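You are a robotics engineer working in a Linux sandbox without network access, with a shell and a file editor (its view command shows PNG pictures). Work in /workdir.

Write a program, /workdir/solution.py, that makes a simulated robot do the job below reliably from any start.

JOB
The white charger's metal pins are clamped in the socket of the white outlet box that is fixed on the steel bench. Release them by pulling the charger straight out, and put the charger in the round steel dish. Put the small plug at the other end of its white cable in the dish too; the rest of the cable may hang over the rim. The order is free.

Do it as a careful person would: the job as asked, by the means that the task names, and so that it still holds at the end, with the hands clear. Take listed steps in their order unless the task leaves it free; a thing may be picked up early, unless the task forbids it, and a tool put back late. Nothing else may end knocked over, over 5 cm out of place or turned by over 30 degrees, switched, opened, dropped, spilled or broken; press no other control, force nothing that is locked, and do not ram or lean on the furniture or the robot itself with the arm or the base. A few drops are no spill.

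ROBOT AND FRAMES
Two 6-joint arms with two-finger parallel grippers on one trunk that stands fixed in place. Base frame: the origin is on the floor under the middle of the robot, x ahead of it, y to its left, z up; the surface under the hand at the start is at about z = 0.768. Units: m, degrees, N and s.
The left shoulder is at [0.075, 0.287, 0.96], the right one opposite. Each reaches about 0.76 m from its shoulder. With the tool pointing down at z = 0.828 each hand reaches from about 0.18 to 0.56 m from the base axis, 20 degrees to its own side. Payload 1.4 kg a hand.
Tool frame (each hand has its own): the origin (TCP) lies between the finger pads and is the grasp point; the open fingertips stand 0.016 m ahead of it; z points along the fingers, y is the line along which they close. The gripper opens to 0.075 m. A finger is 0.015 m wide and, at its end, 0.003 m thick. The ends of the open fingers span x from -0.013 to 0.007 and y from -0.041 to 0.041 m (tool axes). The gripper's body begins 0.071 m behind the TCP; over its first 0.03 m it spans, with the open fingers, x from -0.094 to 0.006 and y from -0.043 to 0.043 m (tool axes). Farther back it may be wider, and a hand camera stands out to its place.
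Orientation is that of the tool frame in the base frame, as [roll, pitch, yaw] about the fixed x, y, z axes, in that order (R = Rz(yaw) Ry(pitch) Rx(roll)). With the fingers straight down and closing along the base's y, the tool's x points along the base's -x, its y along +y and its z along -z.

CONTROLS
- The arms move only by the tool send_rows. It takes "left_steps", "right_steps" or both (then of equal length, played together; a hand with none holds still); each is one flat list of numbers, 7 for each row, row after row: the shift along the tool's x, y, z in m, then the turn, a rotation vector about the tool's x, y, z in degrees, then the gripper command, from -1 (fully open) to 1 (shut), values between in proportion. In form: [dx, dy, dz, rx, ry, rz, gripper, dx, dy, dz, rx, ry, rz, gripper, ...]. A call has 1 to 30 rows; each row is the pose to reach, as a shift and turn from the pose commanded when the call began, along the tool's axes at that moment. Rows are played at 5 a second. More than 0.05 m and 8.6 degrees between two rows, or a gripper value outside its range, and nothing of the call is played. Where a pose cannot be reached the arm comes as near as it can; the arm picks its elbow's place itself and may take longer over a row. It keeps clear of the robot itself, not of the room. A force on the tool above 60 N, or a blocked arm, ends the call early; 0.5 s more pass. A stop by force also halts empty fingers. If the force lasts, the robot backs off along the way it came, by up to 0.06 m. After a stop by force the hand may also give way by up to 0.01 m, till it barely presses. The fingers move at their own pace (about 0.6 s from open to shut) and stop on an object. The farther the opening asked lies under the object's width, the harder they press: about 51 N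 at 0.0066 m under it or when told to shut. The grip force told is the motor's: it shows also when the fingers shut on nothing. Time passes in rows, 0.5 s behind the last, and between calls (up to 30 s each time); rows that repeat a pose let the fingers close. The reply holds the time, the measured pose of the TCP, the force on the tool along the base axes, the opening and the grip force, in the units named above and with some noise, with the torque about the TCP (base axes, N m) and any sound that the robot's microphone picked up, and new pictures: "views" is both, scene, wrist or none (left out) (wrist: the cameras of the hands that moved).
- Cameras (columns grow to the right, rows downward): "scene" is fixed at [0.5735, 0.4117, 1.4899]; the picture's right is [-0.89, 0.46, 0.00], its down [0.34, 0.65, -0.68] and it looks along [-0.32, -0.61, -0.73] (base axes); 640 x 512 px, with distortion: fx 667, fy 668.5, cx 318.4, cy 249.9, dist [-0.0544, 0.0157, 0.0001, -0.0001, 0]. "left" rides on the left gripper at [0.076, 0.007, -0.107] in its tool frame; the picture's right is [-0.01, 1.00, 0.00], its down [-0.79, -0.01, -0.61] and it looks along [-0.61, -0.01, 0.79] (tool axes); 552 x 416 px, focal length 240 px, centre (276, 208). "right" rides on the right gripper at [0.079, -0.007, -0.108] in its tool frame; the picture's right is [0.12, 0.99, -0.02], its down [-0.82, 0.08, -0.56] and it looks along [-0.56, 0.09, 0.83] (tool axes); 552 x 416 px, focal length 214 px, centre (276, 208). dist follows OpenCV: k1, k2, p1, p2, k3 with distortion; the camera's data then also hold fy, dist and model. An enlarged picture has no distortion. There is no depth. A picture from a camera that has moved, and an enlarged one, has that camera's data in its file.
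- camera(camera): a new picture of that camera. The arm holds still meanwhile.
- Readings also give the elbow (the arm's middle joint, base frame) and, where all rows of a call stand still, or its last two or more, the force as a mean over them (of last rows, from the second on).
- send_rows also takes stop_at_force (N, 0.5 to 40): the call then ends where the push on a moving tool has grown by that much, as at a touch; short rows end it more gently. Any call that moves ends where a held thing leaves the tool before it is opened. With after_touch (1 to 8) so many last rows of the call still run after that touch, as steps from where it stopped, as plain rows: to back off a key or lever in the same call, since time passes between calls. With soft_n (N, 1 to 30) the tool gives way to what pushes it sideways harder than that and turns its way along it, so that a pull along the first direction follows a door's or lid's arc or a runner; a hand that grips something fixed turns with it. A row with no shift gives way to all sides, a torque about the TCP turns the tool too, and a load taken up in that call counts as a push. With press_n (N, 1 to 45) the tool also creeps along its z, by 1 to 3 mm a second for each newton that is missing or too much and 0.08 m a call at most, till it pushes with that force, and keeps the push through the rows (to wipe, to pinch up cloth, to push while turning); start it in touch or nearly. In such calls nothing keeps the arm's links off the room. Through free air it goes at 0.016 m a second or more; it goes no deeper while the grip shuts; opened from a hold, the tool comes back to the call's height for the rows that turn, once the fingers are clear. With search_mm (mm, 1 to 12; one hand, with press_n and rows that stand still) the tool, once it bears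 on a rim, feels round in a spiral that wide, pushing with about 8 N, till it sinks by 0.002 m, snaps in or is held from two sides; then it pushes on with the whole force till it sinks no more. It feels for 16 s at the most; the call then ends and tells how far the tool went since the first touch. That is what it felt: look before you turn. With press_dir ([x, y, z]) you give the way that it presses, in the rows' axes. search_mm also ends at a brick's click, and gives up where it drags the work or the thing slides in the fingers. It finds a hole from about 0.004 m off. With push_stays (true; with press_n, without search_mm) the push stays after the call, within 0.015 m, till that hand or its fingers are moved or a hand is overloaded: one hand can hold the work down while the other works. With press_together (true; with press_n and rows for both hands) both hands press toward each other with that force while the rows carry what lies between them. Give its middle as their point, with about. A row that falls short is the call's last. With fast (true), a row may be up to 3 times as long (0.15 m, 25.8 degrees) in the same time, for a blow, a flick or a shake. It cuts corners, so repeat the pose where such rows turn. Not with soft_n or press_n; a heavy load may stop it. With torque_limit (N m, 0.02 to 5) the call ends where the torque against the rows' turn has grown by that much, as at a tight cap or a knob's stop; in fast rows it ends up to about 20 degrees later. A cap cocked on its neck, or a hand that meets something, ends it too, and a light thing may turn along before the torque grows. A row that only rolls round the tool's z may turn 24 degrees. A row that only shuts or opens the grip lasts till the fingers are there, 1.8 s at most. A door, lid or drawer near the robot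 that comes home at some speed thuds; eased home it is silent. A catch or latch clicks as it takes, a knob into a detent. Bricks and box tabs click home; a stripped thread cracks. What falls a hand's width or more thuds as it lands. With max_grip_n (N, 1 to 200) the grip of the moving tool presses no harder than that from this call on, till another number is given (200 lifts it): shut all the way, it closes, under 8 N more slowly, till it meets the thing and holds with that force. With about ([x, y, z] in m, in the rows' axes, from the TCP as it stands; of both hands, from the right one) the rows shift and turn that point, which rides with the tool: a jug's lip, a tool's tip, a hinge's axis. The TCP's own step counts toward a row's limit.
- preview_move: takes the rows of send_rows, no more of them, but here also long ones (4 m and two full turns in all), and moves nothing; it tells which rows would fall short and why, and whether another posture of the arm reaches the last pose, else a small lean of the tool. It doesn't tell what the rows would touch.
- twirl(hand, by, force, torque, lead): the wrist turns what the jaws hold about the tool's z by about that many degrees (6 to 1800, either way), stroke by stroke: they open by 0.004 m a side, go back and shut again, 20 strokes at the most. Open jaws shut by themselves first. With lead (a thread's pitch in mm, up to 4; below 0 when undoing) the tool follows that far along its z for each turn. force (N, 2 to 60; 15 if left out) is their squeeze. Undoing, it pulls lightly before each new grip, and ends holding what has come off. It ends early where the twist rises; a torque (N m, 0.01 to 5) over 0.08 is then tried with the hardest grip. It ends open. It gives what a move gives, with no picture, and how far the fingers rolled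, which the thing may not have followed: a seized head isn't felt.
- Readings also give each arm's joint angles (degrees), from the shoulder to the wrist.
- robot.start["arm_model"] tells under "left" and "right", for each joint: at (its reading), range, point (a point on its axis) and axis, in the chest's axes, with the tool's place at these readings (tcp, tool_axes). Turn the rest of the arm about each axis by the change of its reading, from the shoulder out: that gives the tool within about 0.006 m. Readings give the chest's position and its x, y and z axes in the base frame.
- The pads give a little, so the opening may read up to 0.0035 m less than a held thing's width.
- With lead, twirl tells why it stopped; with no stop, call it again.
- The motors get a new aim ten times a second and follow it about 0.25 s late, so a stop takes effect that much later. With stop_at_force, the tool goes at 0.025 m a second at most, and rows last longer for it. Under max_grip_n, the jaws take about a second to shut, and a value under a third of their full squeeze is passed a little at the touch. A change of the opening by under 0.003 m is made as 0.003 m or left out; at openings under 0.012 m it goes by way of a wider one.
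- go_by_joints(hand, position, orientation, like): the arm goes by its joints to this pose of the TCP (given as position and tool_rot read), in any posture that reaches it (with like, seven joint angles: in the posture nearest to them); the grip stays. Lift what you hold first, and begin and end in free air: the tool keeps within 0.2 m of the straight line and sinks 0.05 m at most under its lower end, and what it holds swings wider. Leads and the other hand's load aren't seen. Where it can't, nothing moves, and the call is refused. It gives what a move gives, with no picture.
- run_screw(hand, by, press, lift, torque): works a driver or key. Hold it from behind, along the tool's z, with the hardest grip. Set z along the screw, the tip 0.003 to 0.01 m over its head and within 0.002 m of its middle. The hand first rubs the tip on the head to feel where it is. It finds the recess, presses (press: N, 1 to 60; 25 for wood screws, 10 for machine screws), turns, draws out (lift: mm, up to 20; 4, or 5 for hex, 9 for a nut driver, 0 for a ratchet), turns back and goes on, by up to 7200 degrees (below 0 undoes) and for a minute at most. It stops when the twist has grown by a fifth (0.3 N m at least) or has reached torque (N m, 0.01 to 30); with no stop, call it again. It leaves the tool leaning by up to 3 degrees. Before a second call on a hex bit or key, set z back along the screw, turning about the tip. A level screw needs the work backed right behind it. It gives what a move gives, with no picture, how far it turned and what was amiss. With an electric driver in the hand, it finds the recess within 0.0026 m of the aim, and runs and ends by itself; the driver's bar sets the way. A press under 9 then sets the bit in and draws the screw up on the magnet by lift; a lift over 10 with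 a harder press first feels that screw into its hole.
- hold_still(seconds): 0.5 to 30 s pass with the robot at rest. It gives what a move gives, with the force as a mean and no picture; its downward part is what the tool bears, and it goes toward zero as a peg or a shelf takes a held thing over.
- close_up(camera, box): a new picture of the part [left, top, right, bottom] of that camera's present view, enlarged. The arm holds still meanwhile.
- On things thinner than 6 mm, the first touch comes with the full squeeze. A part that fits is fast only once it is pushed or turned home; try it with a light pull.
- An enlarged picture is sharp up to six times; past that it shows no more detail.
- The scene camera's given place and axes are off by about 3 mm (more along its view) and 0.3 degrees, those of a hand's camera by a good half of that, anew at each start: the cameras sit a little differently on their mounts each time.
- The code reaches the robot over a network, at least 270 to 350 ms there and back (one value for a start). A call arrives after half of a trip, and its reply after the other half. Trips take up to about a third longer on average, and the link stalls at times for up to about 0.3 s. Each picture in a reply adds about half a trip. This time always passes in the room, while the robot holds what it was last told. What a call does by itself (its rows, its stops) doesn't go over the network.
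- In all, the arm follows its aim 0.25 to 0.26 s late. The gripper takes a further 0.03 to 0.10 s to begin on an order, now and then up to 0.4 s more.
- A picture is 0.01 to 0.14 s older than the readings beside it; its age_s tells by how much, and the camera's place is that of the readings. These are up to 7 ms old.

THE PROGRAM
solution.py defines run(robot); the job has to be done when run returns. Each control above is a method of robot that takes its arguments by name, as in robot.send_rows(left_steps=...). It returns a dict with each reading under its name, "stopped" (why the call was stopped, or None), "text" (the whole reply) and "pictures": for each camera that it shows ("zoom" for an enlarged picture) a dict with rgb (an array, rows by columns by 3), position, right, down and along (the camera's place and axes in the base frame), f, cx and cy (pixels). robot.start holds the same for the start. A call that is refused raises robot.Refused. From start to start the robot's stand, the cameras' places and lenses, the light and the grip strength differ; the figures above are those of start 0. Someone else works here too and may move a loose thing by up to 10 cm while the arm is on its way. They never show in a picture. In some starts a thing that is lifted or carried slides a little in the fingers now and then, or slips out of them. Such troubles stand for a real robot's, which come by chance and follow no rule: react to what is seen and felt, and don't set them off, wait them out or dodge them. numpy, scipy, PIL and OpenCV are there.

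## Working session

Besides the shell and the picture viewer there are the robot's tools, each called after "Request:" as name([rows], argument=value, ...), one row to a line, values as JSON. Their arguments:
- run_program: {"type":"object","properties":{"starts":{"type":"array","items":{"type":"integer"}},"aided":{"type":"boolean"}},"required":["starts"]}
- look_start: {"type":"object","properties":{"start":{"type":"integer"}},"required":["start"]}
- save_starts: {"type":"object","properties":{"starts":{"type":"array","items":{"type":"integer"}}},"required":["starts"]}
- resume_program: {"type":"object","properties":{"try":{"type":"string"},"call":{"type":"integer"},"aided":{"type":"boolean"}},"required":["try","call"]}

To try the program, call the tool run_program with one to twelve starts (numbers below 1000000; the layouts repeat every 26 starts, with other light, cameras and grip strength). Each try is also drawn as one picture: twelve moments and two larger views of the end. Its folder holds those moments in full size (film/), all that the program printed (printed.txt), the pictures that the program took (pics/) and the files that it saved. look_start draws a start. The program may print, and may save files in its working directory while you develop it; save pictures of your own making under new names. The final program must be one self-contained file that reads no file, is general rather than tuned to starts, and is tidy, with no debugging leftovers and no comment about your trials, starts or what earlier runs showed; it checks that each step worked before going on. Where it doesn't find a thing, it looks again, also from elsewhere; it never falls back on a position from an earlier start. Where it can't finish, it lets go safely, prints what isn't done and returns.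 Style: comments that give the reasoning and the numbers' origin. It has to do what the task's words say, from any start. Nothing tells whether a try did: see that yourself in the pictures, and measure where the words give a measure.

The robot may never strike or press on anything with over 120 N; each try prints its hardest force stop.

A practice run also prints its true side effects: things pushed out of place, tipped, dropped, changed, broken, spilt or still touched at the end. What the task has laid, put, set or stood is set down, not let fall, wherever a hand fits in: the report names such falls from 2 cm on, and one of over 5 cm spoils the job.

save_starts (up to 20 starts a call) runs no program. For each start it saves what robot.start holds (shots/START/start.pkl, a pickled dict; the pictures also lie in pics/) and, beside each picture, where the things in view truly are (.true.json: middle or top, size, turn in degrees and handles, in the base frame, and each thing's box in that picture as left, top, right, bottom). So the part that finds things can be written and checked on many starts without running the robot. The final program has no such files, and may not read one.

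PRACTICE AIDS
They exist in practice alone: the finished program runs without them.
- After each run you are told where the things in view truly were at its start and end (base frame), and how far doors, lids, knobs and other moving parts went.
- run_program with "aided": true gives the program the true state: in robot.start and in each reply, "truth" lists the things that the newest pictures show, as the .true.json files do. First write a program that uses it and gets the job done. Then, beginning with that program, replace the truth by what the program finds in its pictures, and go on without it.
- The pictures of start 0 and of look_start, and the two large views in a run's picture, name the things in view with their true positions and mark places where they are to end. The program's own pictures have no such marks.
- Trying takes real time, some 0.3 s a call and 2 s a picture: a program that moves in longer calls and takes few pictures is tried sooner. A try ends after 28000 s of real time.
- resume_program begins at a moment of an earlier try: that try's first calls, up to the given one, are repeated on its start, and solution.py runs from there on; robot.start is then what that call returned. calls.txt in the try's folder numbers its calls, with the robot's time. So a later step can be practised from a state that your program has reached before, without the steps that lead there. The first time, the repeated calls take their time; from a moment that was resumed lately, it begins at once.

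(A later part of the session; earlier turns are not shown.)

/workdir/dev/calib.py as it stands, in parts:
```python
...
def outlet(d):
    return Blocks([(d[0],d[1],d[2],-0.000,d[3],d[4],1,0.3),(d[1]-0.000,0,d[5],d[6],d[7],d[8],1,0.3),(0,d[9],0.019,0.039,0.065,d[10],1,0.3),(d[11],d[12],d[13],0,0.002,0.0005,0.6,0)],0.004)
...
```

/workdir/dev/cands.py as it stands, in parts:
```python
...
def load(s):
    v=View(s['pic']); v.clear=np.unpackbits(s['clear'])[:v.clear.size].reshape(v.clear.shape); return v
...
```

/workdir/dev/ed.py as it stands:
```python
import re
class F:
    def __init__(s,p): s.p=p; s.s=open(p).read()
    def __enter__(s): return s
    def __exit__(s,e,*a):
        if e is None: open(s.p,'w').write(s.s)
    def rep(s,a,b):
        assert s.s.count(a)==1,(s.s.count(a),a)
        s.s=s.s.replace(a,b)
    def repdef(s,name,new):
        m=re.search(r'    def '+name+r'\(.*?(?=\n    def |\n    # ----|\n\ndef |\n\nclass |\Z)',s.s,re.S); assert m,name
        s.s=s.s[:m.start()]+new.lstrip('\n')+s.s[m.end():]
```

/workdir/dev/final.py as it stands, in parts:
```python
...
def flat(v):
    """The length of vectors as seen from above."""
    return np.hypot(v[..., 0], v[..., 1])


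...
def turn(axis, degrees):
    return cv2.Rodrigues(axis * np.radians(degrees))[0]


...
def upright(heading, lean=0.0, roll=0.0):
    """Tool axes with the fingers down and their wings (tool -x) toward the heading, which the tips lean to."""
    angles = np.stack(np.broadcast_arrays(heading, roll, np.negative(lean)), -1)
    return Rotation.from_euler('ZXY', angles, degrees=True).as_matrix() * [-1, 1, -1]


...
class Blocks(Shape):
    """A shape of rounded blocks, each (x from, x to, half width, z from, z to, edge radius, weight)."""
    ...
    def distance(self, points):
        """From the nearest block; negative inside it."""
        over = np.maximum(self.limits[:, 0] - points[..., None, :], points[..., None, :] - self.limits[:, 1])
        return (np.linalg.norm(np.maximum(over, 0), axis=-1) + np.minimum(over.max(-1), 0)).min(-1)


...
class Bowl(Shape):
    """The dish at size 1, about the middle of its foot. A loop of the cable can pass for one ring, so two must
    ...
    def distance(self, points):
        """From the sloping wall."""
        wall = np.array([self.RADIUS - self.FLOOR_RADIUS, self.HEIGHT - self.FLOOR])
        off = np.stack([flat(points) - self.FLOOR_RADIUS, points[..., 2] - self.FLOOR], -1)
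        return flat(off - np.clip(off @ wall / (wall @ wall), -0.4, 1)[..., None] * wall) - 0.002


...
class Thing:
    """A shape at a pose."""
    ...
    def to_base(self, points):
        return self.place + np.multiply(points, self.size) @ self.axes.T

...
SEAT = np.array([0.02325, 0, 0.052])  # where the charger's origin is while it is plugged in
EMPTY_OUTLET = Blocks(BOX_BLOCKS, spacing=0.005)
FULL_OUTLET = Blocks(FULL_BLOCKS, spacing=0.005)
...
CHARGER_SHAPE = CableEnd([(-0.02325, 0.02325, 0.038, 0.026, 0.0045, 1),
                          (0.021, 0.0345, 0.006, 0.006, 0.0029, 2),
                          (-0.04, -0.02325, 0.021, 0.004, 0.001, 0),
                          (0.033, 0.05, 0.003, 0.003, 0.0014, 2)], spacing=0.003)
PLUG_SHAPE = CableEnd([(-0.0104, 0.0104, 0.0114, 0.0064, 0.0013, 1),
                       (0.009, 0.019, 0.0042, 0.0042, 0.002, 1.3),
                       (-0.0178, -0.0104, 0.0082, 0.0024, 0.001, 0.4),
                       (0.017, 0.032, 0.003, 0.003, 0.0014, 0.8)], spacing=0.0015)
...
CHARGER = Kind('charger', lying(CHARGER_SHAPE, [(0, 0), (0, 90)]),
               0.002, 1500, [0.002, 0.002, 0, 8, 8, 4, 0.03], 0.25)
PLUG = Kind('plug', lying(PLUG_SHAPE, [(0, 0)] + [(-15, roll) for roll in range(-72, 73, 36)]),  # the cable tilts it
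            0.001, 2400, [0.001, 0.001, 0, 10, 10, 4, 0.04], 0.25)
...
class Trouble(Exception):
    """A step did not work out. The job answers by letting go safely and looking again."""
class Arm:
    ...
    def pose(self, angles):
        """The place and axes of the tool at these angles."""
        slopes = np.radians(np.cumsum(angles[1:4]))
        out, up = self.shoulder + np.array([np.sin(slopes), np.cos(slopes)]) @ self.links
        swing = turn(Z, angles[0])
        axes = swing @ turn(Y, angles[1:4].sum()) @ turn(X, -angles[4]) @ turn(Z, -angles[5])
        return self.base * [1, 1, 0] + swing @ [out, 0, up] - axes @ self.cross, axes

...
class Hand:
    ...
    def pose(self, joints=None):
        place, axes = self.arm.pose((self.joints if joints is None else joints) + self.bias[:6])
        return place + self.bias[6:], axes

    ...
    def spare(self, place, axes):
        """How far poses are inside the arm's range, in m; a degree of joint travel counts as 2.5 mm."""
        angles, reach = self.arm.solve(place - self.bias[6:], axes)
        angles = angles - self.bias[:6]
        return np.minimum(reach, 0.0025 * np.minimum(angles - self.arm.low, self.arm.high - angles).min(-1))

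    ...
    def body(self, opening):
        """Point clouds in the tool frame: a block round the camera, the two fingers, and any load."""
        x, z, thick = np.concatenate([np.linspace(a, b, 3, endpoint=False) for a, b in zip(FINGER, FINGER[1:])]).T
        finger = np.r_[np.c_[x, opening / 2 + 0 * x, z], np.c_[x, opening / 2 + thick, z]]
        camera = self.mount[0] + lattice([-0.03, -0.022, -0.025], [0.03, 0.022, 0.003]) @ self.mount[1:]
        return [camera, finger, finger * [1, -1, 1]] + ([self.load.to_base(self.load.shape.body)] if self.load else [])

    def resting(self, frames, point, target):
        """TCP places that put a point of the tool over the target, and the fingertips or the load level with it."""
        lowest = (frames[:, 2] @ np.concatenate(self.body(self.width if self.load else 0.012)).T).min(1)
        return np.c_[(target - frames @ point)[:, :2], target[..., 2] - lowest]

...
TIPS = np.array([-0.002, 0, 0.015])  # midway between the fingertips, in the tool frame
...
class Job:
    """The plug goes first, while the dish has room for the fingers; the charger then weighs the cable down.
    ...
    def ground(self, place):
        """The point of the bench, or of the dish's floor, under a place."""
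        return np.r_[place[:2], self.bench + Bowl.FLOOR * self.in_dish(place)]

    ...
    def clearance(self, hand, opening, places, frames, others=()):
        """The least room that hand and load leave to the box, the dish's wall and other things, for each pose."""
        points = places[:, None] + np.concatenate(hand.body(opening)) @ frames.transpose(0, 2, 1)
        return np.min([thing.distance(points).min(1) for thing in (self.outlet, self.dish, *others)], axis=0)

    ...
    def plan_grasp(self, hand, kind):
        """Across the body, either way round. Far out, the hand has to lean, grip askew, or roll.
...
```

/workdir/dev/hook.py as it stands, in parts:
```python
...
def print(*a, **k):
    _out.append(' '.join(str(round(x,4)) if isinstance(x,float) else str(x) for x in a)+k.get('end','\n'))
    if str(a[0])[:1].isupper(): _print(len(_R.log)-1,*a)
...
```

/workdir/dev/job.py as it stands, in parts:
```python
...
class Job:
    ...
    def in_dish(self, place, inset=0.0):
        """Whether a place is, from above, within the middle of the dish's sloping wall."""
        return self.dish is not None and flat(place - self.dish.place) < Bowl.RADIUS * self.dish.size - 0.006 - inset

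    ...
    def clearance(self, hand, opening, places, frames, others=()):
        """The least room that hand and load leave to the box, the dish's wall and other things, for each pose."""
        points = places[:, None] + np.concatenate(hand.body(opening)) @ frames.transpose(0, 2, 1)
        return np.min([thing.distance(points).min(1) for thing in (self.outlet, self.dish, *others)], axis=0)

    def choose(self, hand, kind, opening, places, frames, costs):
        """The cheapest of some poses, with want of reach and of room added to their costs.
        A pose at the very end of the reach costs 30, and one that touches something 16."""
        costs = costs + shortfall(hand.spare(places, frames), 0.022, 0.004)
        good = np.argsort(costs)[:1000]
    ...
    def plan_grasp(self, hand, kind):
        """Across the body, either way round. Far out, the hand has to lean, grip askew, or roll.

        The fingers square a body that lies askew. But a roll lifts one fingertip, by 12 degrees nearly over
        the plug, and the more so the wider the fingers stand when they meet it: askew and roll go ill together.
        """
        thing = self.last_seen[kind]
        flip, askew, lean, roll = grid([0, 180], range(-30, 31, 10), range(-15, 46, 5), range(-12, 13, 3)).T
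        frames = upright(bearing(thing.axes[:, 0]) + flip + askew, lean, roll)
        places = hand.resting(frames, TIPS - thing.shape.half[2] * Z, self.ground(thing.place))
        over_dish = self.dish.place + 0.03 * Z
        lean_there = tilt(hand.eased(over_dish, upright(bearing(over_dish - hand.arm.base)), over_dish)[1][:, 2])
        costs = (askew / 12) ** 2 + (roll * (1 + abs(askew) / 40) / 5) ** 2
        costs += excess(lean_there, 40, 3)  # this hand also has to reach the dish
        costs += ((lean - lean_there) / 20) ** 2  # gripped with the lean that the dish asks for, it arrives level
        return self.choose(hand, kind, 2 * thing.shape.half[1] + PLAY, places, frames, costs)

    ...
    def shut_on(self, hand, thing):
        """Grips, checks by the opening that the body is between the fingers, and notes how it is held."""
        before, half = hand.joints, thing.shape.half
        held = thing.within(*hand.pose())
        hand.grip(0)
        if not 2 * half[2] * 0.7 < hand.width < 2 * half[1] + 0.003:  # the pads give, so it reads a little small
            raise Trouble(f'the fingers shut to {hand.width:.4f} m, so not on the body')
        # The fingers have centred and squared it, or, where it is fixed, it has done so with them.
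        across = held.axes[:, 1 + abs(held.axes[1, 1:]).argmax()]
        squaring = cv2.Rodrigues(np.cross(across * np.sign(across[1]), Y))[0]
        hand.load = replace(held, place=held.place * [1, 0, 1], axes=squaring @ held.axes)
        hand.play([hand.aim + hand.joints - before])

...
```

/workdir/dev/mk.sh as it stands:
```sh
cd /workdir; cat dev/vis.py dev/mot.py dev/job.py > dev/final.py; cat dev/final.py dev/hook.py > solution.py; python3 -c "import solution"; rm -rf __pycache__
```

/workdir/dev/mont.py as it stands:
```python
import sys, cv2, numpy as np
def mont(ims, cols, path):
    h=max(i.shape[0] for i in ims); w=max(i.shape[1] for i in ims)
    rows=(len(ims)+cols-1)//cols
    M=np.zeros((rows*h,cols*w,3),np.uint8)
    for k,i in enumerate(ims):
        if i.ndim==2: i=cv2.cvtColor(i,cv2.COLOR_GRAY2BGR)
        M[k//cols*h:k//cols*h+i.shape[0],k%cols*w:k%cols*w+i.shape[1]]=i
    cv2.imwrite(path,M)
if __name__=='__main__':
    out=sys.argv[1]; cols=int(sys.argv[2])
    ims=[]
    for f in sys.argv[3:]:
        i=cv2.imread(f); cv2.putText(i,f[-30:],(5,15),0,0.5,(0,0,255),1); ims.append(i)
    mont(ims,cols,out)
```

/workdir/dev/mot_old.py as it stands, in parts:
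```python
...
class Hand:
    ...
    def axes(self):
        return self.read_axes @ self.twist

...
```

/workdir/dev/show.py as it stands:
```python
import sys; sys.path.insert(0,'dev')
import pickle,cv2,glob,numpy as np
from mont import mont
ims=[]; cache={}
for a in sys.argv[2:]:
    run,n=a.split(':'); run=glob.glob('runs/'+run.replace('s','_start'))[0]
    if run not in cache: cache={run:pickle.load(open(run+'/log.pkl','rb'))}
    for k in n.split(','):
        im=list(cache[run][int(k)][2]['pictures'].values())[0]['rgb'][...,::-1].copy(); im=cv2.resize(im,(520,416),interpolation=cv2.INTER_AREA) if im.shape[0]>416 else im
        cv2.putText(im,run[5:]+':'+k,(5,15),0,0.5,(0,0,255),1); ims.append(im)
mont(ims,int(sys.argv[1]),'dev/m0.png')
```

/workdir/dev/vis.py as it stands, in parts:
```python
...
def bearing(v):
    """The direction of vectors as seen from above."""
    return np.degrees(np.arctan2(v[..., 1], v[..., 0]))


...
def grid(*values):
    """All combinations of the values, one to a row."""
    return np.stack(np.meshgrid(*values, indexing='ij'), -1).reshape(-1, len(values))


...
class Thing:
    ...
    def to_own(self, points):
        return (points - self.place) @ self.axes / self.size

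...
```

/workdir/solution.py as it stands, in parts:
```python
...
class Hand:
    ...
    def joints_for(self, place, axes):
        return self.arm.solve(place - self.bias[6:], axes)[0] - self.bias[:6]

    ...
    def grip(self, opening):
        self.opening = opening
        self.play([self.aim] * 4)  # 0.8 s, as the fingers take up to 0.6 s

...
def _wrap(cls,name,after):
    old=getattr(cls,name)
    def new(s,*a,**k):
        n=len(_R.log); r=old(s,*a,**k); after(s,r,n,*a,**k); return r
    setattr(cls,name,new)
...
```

```bash
cd /workdir && OMP_NUM_THREADS=1 python3 -B - <<'E'
import pickle,numpy as np
L=pickle.load(open('runs/027_start104/log.pkl','rb'))
for i in range(66,112):
    n,k,r=L[i]
    T={t['name']:t for t in r.get('truth',[])}
    s=' '.join(f"{nm[-4:]} {np.round(T[nm]['centre'],3).tolist()} y{T[nm]['yaw']} t{T[nm]['tilt']}" for nm in ('steel parts dish','charging plug') if nm in T) if n!='send_rows' else ''
    print(i,n[:5],r.get('time'),r.get('right_position'),r.get('right_grip_width'),r.get('right_contact_force'),s)
E
```

```text
66 close None None None None dish [0.476, -0.157, 0.788] y133.0 t0 plug [0.506, -0.071, 0.771] y-147.0 t89
67 send_ 173.5 [0.4722, -0.1536, 0.9658] 0.0749 [0.4, 0.7, -1.7] 
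68 send_ 176.9 [0.2418, -0.4268, 1.0008] 0.0749 [2.9, 0.0, 0.5] 
69 close None None None None dish [0.476, -0.157, 0.788] y133.0 t0 plug [0.506, -0.071, 0.771] y-147.0 t89
70 send_ 186.2 [0.4854, -0.0828, 0.9265] 0.0749 [-7.3, -3.0, -1.7] 
71 close None None None None dish [0.476, -0.157, 0.788] y133.0 t0 plug [0.506, -0.071, 0.771] y-147.0 t89
72 close None None None None dish [0.476, -0.157, 0.788] y133.0 t0 plug [0.506, -0.071, 0.771] y-147.0 t89
73 send_ 192.2 [0.5021, -0.0648, 0.898] 0.0334 [-3.2, -1.9, 0.2] 
74 send_ 194.1 [0.5036, -0.0638, 0.8375] 0.0334 [-0.3, 0.0, 2.1] 
75 close None None None None dish [0.476, -0.157, 0.788] y133.0 t0 plug [0.506, -0.071, 0.771] y-147.0 t89
76 close None None None None dish [0.476, -0.157, 0.788] y133.0 t0 plug [0.506, -0.071, 0.771] y-147.0 t89
77 send_ 199.2 [0.5082, -0.0614, 0.8164] 0.0334 [-2.2, -0.3, 2.2] 
78 send_ 200.4 [0.5087, -0.0593, 0.8136] 0.0334 [-3.9, -1.5, 4.4] 
79 send_ 201.7 [0.5077, -0.0592, 0.8043] 0.0334 [-0.4, 1.3, 4.3] 
80 send_ 202.9 [0.5049, -0.0627, 0.8017] 0.0334 [-1.1, 0.5, 3.1] 
81 send_ 204.2 [0.5039, -0.0639, 0.8032] 0.0334 [-4.7, -0.3, 1.5] 
82 send_ 205.2 [0.5043, -0.0641, 0.801] 0.0334 [-9.3, -2.5, 3.3] 
83 send_ 206.2 [0.5036, -0.0644, 0.7955] 0.0334 [-1.4, 0.9, 4.9] 
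84 send_ 207.3 [0.5035, -0.0645, 0.7926] 0.0334 [5.2, 3.2, 4.2] 
85 send_ 208.3 [0.5041, -0.0645, 0.7909] 0.0334 [-0.3, 0.8, 5.3] 
86 send_ 209.3 [0.5049, -0.0636, 0.7878] 0.0334 [-1.2, 1.0, 5.2] 
87 send_ 210.4 [0.5052, -0.0635, 0.7837] 0.0334 [3.4, 1.3, 7.5] 
88 send_ 211.4 [0.5053, -0.0637, 0.7831] 0.0334 [-1.8, -0.3, 8.3] 
89 send_ 212.4 [0.5054, -0.0637, 0.783] 0.0334 [1.4, 1.9, 9.7] 
90 send_ 213.5 [0.5054, -0.0635, 0.7826] 0.0334 [3.5, 2.4, 12.8] 
91 send_ 214.5 [0.5054, -0.0636, 0.783] 0.0334 [4.6, 2.4, 10.3] 
92 send_ 216.4 [0.5055, -0.064, 0.7829] 0.0106 [-0.2, 0.1, 9.7] 
93 send_ 217.4 [0.5055, -0.064, 0.7829] 0.0106 [-1.6, 1.0, 9.2] 
94 send_ 220.7 [0.4924, -0.0738, 0.8388] 0.0106 [0.7, 0.2, -1.7] 
95 send_ 223.7 [0.4181, -0.1707, 0.8432] 0.0106 [4.4, 1.8, -1.0] 
96 close None None None None dish [0.453, -0.224, 0.788] y101.0 t0 plug [0.417, -0.18, 0.832] y-180.0 t104
97 close None None None None dish [0.453, -0.224, 0.788] y101.0 t0 plug [0.417, -0.18, 0.832] y-180.0 t104
98 send_ 229.6 [0.4725, -0.2328, 0.8435] 0.0106 [1.0, 1.4, -1.0] 
99 close None None None None dish [0.453, -0.224, 0.788] y101.0 t0 plug [0.473, -0.241, 0.832] y-170.0 t103
100 send_ 232.9 [0.4791, -0.2321, 0.826] 0.0106 [-0.6, 1.4, 1.0] 
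101 send_ 234.1 [0.4787, -0.2342, 0.8197] 0.0106 [0.3, 1.1, 0.9] 
102 send_ 235.2 [0.4788, -0.2339, 0.8141] 0.0106 [-1.5, 0.7, 2.3] 
103 send_ 236.2 [0.4791, -0.2339, 0.8094] 0.0106 [-0.2, 0.2, 3.1] 
104 send_ 237.2 [0.4787, -0.2346, 0.804] 0.0106 [-1.4, 1.6, 1.7] 
105 send_ 238.3 [0.4794, -0.2345, 0.7996] 0.0106 [3.5, 1.9, 2.2] 
106 send_ 239.3 [0.4801, -0.234, 0.7992] 0.0106 [3.2, 1.2, 3.0] 
107 send_ 240.3 [0.48, -0.2344, 0.7986] 0.0106 [-4.0, 0.5, 6.8] 
108 send_ 241.4 [0.4801, -0.2344, 0.7983] 0.0106 [-1.5, -0.4, 9.0] 
109 send_ 242.4 [0.4801, -0.2345, 0.7987] 0.0106 [-2.0, 0.7, 7.5] 
110 send_ 244.7 [0.4808, -0.2337, 0.8008] 0.0236 [0.0, 0.5, 1.4] 
111 send_ 248.2 [0.4734, -0.2357, 0.901] 0.0236 [-0.9, -0.3, -2.6] 
```

```bash
cd /workdir && cat > dev/dbg_grasp.py <<'E'
import sys; sys.path.insert(0,'dev')
import pickle, numpy as np
from final import *
np.set_printoptions(precision=3,suppress=True,linewidth=200)
L=pickle.load(open('runs/027_start104/log.pkl','rb'))
class R: start=L[0][2]
j=Job(R); j.bench=0.764
j.outlet=Thing(FULL_OUTLET,np.array([0.353,0.009,0.764])-0.0205*turn(Z,43)[:,0],turn(Z,43))
j.dish=Thing(Bowl(),np.array([0.4735,-0.157,0.764]),np.eye(3),0.97)
j.last_seen[CHARGER]=Thing(CHARGER_SHAPE,j.outlet.to_base(SEAT),j.outlet.axes)
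B=turn(Z,123)
j.last_seen[PLUG]=t=Thing(PLUG_SHAPE,np.array([0.506-.004,-0.071+.002,0.767])-0.005*B[:,0],B)
print('r',flat(t.place-j.dish.place))
for h in j.hands:
    print(h.name,h.arm.low,h.arm.high)
    for flip in (0,180):
      for askew in (-20,0,20):
        for lean in (-15,0,15):
            fr=upright(np.array([123.+flip+askew]),lean,0)
            pl=h.resting(fr,TIPS-t.shape.half[2]*Z,j.ground(t.place))
            pts=pl[:,None]+np.concatenate(h.body(0.033))@fr.transpose(0,2,1)
            print(flip,askew,lean,'spare',h.spare(pl,fr),'dish',j.dish.distance(pts).min(1),'box',j.outlet.distance(pts).min(1))
E
OMP_NUM_THREADS=1 python3 -B dev/dbg_grasp.py; python3 -B dev/show.py 2 027s104:69,72,75,76
```

```text
r 0.08943400933194996
left [-173.005  -87.986  -11.761  -74.252  -87.998 -117.992] [147.995 118.014 161.239 101.748  88.002 118.008]
0 -20 -15 spare [-0.05] dish [0.006] box [0.058]
0 -20 0 spare [-0.056] dish [-0.002] box [0.066]
0 -20 15 spare [-0.068] dish [-0.001] box [0.077]
0 0 -15 spare [-0.107] dish [-0.002] box [0.03]
0 0 0 spare [-0.109] dish [-0.001] box [0.053]
0 0 15 spare [-0.114] dish [-0.002] box [0.071]
0 20 -15 spare [-0.146] dish [-0.001] box [0.026]
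0 20 0 spare [-0.147] dish [-0.002] box [0.045]
0 20 15 spare [-0.148] dish [-0.002] box [0.066]
180 -20 -15 spare [-0.133] dish [-0.002] box [0.107]
180 -20 0 spare [-0.081] dish [-0.002] box [0.085]
180 -20 15 spare [-0.028] dish [-0.001] box [0.074]
180 0 -15 spare [-0.147] dish [-0.001] box [0.089]
180 0 0 spare [-0.087] dish [-0.] box [0.066]
180 0 15 spare [-0.024] dish [-0.] box [0.036]
180 20 -15 spare [-0.151] dish [-0.002] box [0.081]
180 20 0 spare [-0.089] dish [-0.001] box [0.048]
180 20 15 spare [-0.023] dish [-0.002] box [0.027]
right [-147.998  -88.016  -11.728  -74.252  -87.996 -118.002] [173.002 117.984 161.272 101.748  88.004 117.998]
0 -20 -15 spare [-0.] dish [0.006] box [0.058]
0 -20 0 spare [0.022] dish [-0.002] box [0.066]
0 -20 15 spare [0.038] dish [-0.001] box [0.077]
0 0 -15 spare [0.035] dish [-0.002] box [0.03]
0 0 0 spare [0.036] dish [-0.001] box [0.053]
0 0 15 spare [0.03] dish [-0.002] box [0.071]
0 20 -15 spare [0.028] dish [-0.001] box [0.026]
0 20 0 spare [0.016] dish [-0.002] box [0.045]
0 20 15 spare [0.002] dish [-0.002] box [0.066]
180 -20 -15 spare [0.05] dish [-0.002] box [0.093]
180 -20 0 spare [0.042] dish [-0.002] box [0.073]
180 -20 15 spare [0.026] dish [-0.001] box [0.06]
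180 0 -15 spare [0.014] dish [-0.001] box [0.077]
180 0 0 spare [0.027] dish [-0.] box [0.056]
180 0 15 spare [0.035] dish [-0.] box [0.024]
180 20 -15 spare [-0.019] dish [-0.002] box [0.074]
180 20 0 spare [0.014] dish [-0.001] box [0.038]
180 20 15 spare [0.044] dish [-0.002] box [0.008]
```

View /workdir/dev/m0.png

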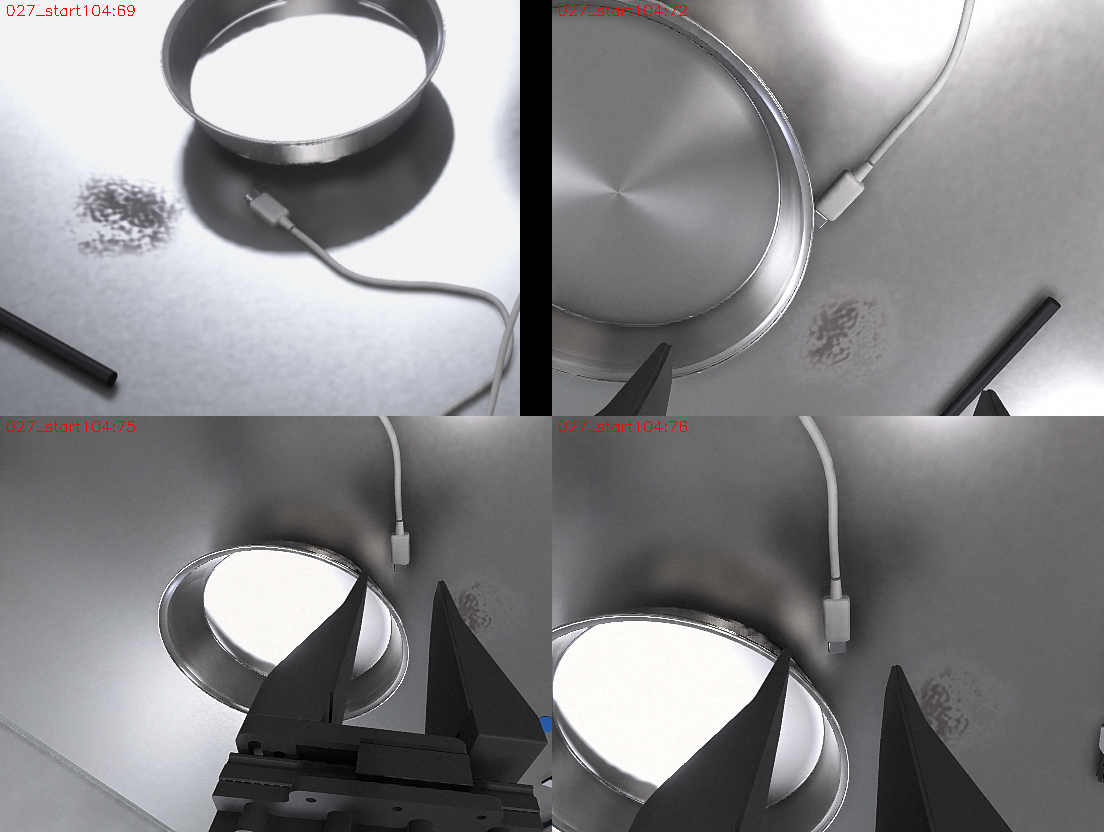

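```bash
cd /workdir && for s in 110 117 121 122; do echo == $s; awk '/FAULT drop plug/{p=1} p&&/plug|shut|touch|dish/{print; n++} /pull tugs/{exit}' runs/027_start$s/trace.txt | cut -c1-120 | head -24; done; echo; echo "normal-run grasp costs (chosen):"; for d in runs/02[456]_start*; do awk -v d=$d '/choose (left|right) plug/{c=$5} /touch_down/{printf "%s:%s ", substr(d,15), c; exit}' $d/trace.txt; done
```

```text
== 110
FAULT drop plug at r 0.089 width 0.0
With the plug: held thing left.
65-65 search dish 0.6 scene 0.5 err [-4.7 -4.1 -6.7] yaw 0 tilt 0
66-66 search plug 0.6 scene 0.36 err [-1.2  3.1 -5.6] yaw 1 tilt 90
67 choose left plug 16.2
67 choose right plug 1905.8
67 choose left plug 16.2
68-68 search dish 0.02 left 0.55 err [ 2.5 -3.1 -6.5] yaw 0 tilt 0
69-69 search plug 0.02 left 0.52 err [ 3.4  4.1 -5.6] yaw 1 tilt 90
70 choose left plug 23.0
73-73 search dish 0.02 left 0.44 err [-3.   7.5 -6.4] yaw 0 tilt 0
74-74 search plug 0.02 left None true [0.612, 0.336, 0.779] -178.0 tilt 90
75-75 search plug 0.12 scene 0.3 err [-2.   3.2 -5.6] yaw -1 tilt 90
78 touch_down 9 9.6 hd/roll/lean [ 92.4 -11.6  10. ]
87 shut left 0.011 hd/roll/lean [ 92.  -10.8  10. ]
89 choose left plug 0.2
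91-91 search dish 0.02 left 0.38 err [-2.4  5.5 -6.4] yaw 0 tilt 0
92 choose left plug 0.9
93-93 search dish 0.02 left 0.53 err [-1.9  5.2 -6.3] yaw 0 tilt 0
96 touch_down 6 7.9 hd/roll/lean [79.9 -0.6  0.1]
107-107 search dish 0.6 scene 0.49 err [-3.3 -4.  -6.7] yaw 0 tilt 0
108-108 search plug 0.06 scene 0.47 err [ -3.2   2.2 -11.1] yaw 6 tilt 83
120 shut left 0.0372 hd/roll/lean [37.8  0.   4.9]
== 117
FAULT drop plug at r 0.075 width 0.0
With the plug: held thing left.
102-102 search dish 0.6 scene 0.54 err [-3.6  2.6 -6.6] yaw 0 tilt 0
114 shut left 0.0372 hd/roll/lean [1.5 0.5 8.3]
== 121
FAULT drop plug at r 0.058 width 0.0105
With the plug: held thing left.
46 choose right plug 0.6
49 touch_down 7 11.0 hd/roll/lean [95.8  2.7 -1.8]
61-61 search dish 0.6 scene 0.5 err [ 5.2 -4.9 -7. ] yaw 0 tilt 0
62-62 search plug 0.6 scene 0.31 err [ 5.8  0.2 -8.6] yaw -3 tilt 95
63 choose left plug 16.1
63 choose right plug 0.0
63 choose right plug 0.0
64-64 search dish 0.02 right 0.51 err [ 8.2 -5.5 -7. ] yaw 0 tilt 0
65-65 search plug 0.02 right 0.46 err [ 8.9 -0.4 -8.6] yaw 3 tilt 95
66 choose right plug 0.0
69-69 search dish 0.02 right 0.39 err [ 7.3 -9.5 -6.7] yaw 0 tilt 0
70-70 search plug 0.02 right None true [0.479, -0.126, 0.773] -175.0 tilt 95
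71-71 search plug 0.12 scene 0.35 err [ 5.3  0.6 -8.6] yaw -4 tilt 95
74 touch_down 7 1.8 hd/roll/lean [97.4 -0.   0. ]
81 shut right 0.0107 hd/roll/lean [97.6  0.1  0. ]
83 choose right plug 0.9
85-85 search dish 0.02 right None true [0.482, -0.224, 0.789] 129.0 tilt 0
86-86 search dish 0.12 scene 0.54 err [ 6.2 -4.9 -6.9] yaw 0 tilt 0
87 choose right plug 1.2
88-88 search dish 0.02 right 0.67 err [  2.6 -10.2  -6.9] yaw 0 tilt 0
91 touch_down 7 3.3 hd/roll/lean [90.1  5.1 -4.8]
103-103 search dish 0.6 scene 0.51 err [ 5.1 -4.9 -6.8] yaw 0 tilt 0
== 122
FAULT drop plug at r 0.103 width 0.0
With the plug: held thing left.
44-44 search dish 0.6 scene 0.61 err [-4.8 -2.  -2.7] yaw 0 tilt 0
45-45 search plug 0.6 scene 0.56 err [-7.6 -3.1 -3.2] yaw -0 tilt 89
46 choose left plug 1.8
46 choose right plug 3.1
46 choose left plug 1.8
47-47 search dish 0.02 left 0.44 err [-7.  -6.6 -2.6] yaw 0 tilt 0
48-48 search plug 0.02 left 0.59 err [-10.2  -9.1  -3.2] yaw -1 tilt 89
49 choose left plug 1.0
52-52 search dish 0.02 left 0.5 err [-6.5 -5.2 -2.3] yaw 0 tilt 0
53-53 search plug 0.02 left 0.51 err [-7.7 -8.  -3.2] yaw -0 tilt 89
56 touch_down 7 4.2 hd/roll/lean [59.   0.2 20. ]
63 shut left 0.0104 hd/roll/lean [58.4  0.9 20. ]
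65 choose left plug 2.1
67-67 search dish 0.02 left 0.56 err [ 1.3 -6.9 -2.7] yaw 0 tilt 0
68 choose left plug 1.5
69-69 search dish 0.02 left 0.58 err [ 0.1 -9.2 -2.6] yaw 0 tilt 0
72 touch_down 7 6.2 hd/roll/lean [20.2 -0.8 31. ]
84-84 search dish 0.6 scene 0.57 err [-5.6 -1.2 -2.6] yaw 0 tilt 0
85-85 search plug 0.06 scene 0.53 err [-9.5 -2.6 -5.7] yaw 1 tilt 86
99 shut right 0.0372 hd/roll/lean [140.5   0.1   4. ]

normal-run grasp costs (chosen):
2002:0.0 2003:2.4 2004:0.9 2006:0.0 2007:0.0 2008:10.5 2009:0.0 2010:0.0 2011:5.1 2014:1.4 2021:0.0 2022:0.0 2025:3.7 2026:0.0 2027:5.0 2034:9.3 2038:9.3 2041:17.3 2060:11.6 2064:8.3 2067:16.6 2086:9.8 2090:9.8 2093:17.3 2042:0.0 2043:0.0 2044:0.0 2046:0.0 2049:0.0 2050:0.0 2070:0.0 2075:0.0 
```

```bash
cd /workdir && PYTHONPATH=dev python3 -B - <<'E'
from ed import F
with F('dev/job.py') as f:
    f.rep('''        """The least room that hand and load leave to the box, the dish's wall and other things, for each pose."""
        points = places[:, None] + np.concatenate(hand.body(opening)) @ frames.transpose(0, 2, 1)
        return np.min([thing.distance(points).min(1) for thing in (self.outlet, self.dish, *others)], axis=0)
''','''        """The least room that hand and load leave to the box, the dish's wall and other things, for each pose.
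        To a hand beside it the dish is a solid drum, as a finger's wing that came down on the rim would tip it."""
        points = places[:, None] + np.concatenate(hand.body(opening)) @ frames.transpose(0, 2, 1)
        room = np.min([thing.distance(points).min(1) for thing in (self.outlet, self.dish, *others)], axis=0)
        points = self.dish.to_own(points)
        drum = np.maximum(flat(points) - Bowl.RADIUS, points[..., 2] - Bowl.HEIGHT).min(1)
        return np.where((drum < 0) & ~self.in_dish(places), drum, room)
''')
    f.rep('''        the plug, and the more so the wider the fingers stand when they meet it: askew and roll go ill together.
        """
        thing = self.last_seen[kind]
        flip, askew, lean, roll = grid([0, 180], range(-30, 31, 10), range(-15, 46, 5), range(-12, 13, 3)).T
        frames = upright(bearing(thing.axes[:, 0]) + flip + askew, lean, roll)
        places = hand.resting(frames, TIPS - thing.shape.half[2] * Z, self.ground(thing.place))
''','''        the plug, and the more so the wider the fingers stand when they meet it: askew and roll go ill together.
        A plug that lies hard by the dish may be taken by the straight bit of cable behind its strain relief.
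        """
        thing = self.last_seen[kind]
        crowded = kind is PLUG and not self.in_dish(thing.place) and self.in_dish(thing.place, -0.035)
        back, flip, askew, lean, roll = grid([0, 0.028] if crowded else [0], [0, 180], range(-30, 31, 10),
                                             range(-15, 46, 5), range(-12, 13, 3)).T
        frames = upright(bearing(thing.axes[:, 0]) + flip + askew, lean, roll)
        targets = self.ground(thing.place) + np.outer(back, thing.axes[:, 0])
        places = hand.resting(frames, TIPS - thing.shape.half[2] * Z, targets)
''')
    f.rep('''        costs = (askew / 12) ** 2 + (roll * (1 + abs(askew) / 40) / 5) ** 2
''','''        costs = (askew / 12) ** 2 + (roll * (1 + abs(askew) / 40) / 5) ** 2
        costs += (back > 0) * (8 + (roll / 2) ** 2)  # the cable is half as high as the plug, and a looser hold
''')
    f.rep('''        if not 2 * half[2] * 0.7 < hand.width < 2 * half[1] + 0.003:  # the pads give, so it reads a little small
            raise Trouble(f'the fingers shut to {hand.width:.4f} m, so not on the body')
''','''        thinnest = 2 * half[2] if held.to_own(TIPS)[0] < half[0] + 0.005 else CABLE
        if not 0.5 * thinnest < hand.width < 2 * half[1] + 0.003:  # the pads give, so it reads small
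            raise Trouble(f'the fingers shut to {hand.width:.4f} m, so not on it')
''')
E
grep -n "0.002 and\|Grips, checks" dev/job.py; grep -n "0.003, 0.003" dev/vis.py
```

```text
270:        """Grips, checks by the opening that the body is between the fingers, and notes how it is held."""
429:                    if hand.load and hand.width > 0.002 and not fixed:
453:                          (0.033, 0.05, 0.003, 0.003, 0.0014, 2)], spacing=0.003)
457:                       (0.017, 0.032, 0.003, 0.003, 0.0014, 0.8)], spacing=0.0015)
```

```bash
cd /workdir && PYTHONPATH=dev python3 -B - <<'E'
from ed import F
with F('dev/job.py') as f:
    f.rep("if not 0.5 * thinnest <","if not 0.6 * thinnest <")
    f.rep("that the body is between the fingers","that the thing is between the fingers")
    f.rep("hand.width > 0.002 and not fixed","hand.width > CABLE / 2 and not fixed")
with F('dev/vis.py') as f:
    f.rep("(0.033, 0.05, 0.003, 0.003, 0.0014, 2)","(0.033, 0.05, CABLE, CABLE, 0.0014, 2)")
    f.rep("(0.017, 0.032, 0.003, 0.003, 0.0014, 0.8)","(0.017, 0.032, CABLE, CABLE, 0.0014, 0.8)")
    f.rep("EMPTY_OUTLET = Blocks(","CABLE = 0.003  # its thickness\nEMPTY_OUTLET = Blocks(")
E
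sh dev/mk.sh; cat > dev/dbg_grasp.py <<'E'
import sys; sys.path.insert(0,'dev')
import pickle, numpy as np, time
from final import *
np.set_printoptions(precision=3,suppress=True,linewidth=200)
L=pickle.load(open('runs/027_start104/log.pkl','rb'))
class R: start=L[0][2]
j=Job(R); j.bench=0.764
j.outlet=Thing(FULL_OUTLET,np.array([0.353,0.009,0.764])-0.0205*turn(Z,43)[:,0],turn(Z,43))
j.dish=Thing(Bowl(),np.array([0.4735,-0.157,0.764]),np.eye(3),1.0)
j.last_seen[CHARGER]=Thing(CHARGER_SHAPE,j.outlet.to_base(SEAT),j.outlet.axes)
for r in (0.072,0.08,0.09,0.1):
  for ang in (-70,-40,0,40,70):
    B=turn(Z,72+ang)
    j.last_seen[PLUG]=t=Thing(PLUG_SHAPE,j.dish.place+turn(Z,72)@[r,0,0.003],B)
    t0=time.time(); h=min(j.hands,key=lambda h:j.plan_grasp(h,PLUG)[0]); c,p,a=j.plan_grasp(h,PLUG)
    print(r,ang,h.name,round(c,1),'room',j.clearance(h,0.0334,p[None],a[None]),'back',round(t.to_own(p+a@TIPS)[0],3),Rotation.from_matrix(a*[-1,1,-1]).as_euler('ZXY',degrees=True)*[1,1,-1],round(time.time()-t0,1))
E
OMP_NUM_THREADS=1 python3 -B dev/dbg_grasp.py
```

```text
0.072 -70 left 20.8 room [-0.002] back 0.002 [12.  0. 40.] 0.4
0.072 -40 right 18.2 room [-0.] back 0.001 [42.  0. 15.] 0.4
0.072 0 left 9.0 room [0.015] back 0.026 [-98.   0.  45.] 0.4
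0.072 40 right 10.2 room [0.011] back 0.027 [112.  -0. -15.] 0.4
0.072 70 right 24.3 room [-0.002] back 0.001 [122.  -3.  20.] 0.4
0.08 -70 right 33.9 room [-0.001] back 0.028 [32.  0. 10.] 0.4
0.08 -40 right 14.6 room [0.011] back 0.029 [52.  0. 10.] 0.4
0.08 0 right 8.2 room [0.019] back 0.029 [72.  0. 10.] 0.4
0.08 40 right 8.3 room [0.015] back 0.027 [112.  -0. -10.] 0.4
0.08 70 right 16.0 room [0.012] back 0.027 [112.  -0. -15.] 0.4
0.09 -70 left 25.8 room [0.002] back 0.029 [-28.   0.  30.] 0.4
0.09 -40 right 10.2 room [0.012] back 0.029 [42.  0. 15.] 0.4
0.09 0 right 6.2 room [0.007] back -0.0 [72. -6. -0.] 0.4
0.09 40 right 8.0 room [0.018] back 0.028 [112.   0.  -0.] 0.4
0.09 70 right 11.8 room [0.009] back 0.027 [132.   0. -10.] 0.4
0.1 -70 right 16.6 room [0.003] back 0.001 [-18.  -6.  15.] 0.4
0.1 -40 right 8.6 room [0.017] back 0.029 [32.  0. 15.] 0.4
0.1 0 right 0.7 room [0.014] back 0.0 [72. -3.  5.] 0.4
0.1 40 right 3.1 room [0.01] back -0.001 [112.  -3. -15.] 0.4
0.1 70 right 8.4 room [0.007] back -0.001 [122.   0. -15.] 0.4
```

```bash
cd /workdir && PYTHONPATH=dev python3 -B - <<'E'
from ed import F
with F('dev/job.py') as f:
    f.rep("To a hand beside it the dish is a solid drum, as a finger's wing that came down on the rim would tip it.",
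          "To a hand down on the bench the dish is a solid drum: a finger's wing that bore on the rim would tip it.")
    f.rep("(drum < 0) & ~self.in_dish(places), drum, room)","(drum < 0) & (points[..., 2].min(1) < Bowl.FLOOR / 2), drum, room)")
E
sh dev/mk.sh; OMP_NUM_THREADS=1 python3 -B dev/dbg_grasp.py | head -6
cat > dev/fault2.py <<'E'
_done=set(); _rng=None
def _once(k):
    global _rng
    if _rng is None: _rng=np.random.default_rng(int(_R.start['pictures']['scene']['rgb'].sum()))
    if k in _done: return False
    _done.add(k); return True
_carry=Job.carry
def _c(s,hand,place,axes):
    if hand.load.shape is PLUG_SHAPE and s.in_dish(place) and _once('drop'):
        want=_rng.uniform(0.06,0.085); p0=hand.pose()[0]
        sh=np.linspace(0,1,101); share=sh[np.argmax(flat(p0+sh[:,None]*(place-p0)-s.dish.place)<want)]
        a=hand.pose(hand.aim+share*(hand.joints_for(place,axes)-hand.aim))[1]
        _carry(s,hand,p0+share*(place-p0),a)
        hand.grip(hand.width+0.02); hand.grip(0)
        print(f'FAULT drop plug at r {flat(hand.pose()[0]-s.dish.place):.3f} width {hand.width}')
        raise Trouble('held thing left')
    _carry(s,hand,place,axes)
Job.carry=_c
_wrap(Job,'shut_on',lambda s,r,n,hand,thing: thing.shape is PLUG_SHAPE and print(f'Held {hand.width} at {hand.load.to_own(TIPS)[0]:.3f} r {flat(thing.place-s.dish.place):.3f}'))
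E
cat dev/fault2.py >> solution.py
```

```text
0.072 -70 right 46.8 room [-0.007] back 0.028 [32.  0. 10.] 0.4
0.072 -40 right 21.0 room [0.006] back 0.028 [62.  0. 10.] 0.4
0.072 0 left 9.0 room [0.015] back 0.026 [-98.   0.  45.] 0.4
0.072 40 right 10.2 room [0.011] back 0.027 [112.  -0. -15.] 0.4
0.072 70 right 31.9 room [-0.001] back 0.028 [112.   0.  -5.] 0.4
0.08 -70 right 33.9 room [-0.001] back 0.028 [32.  0. 10.] 0.4
```

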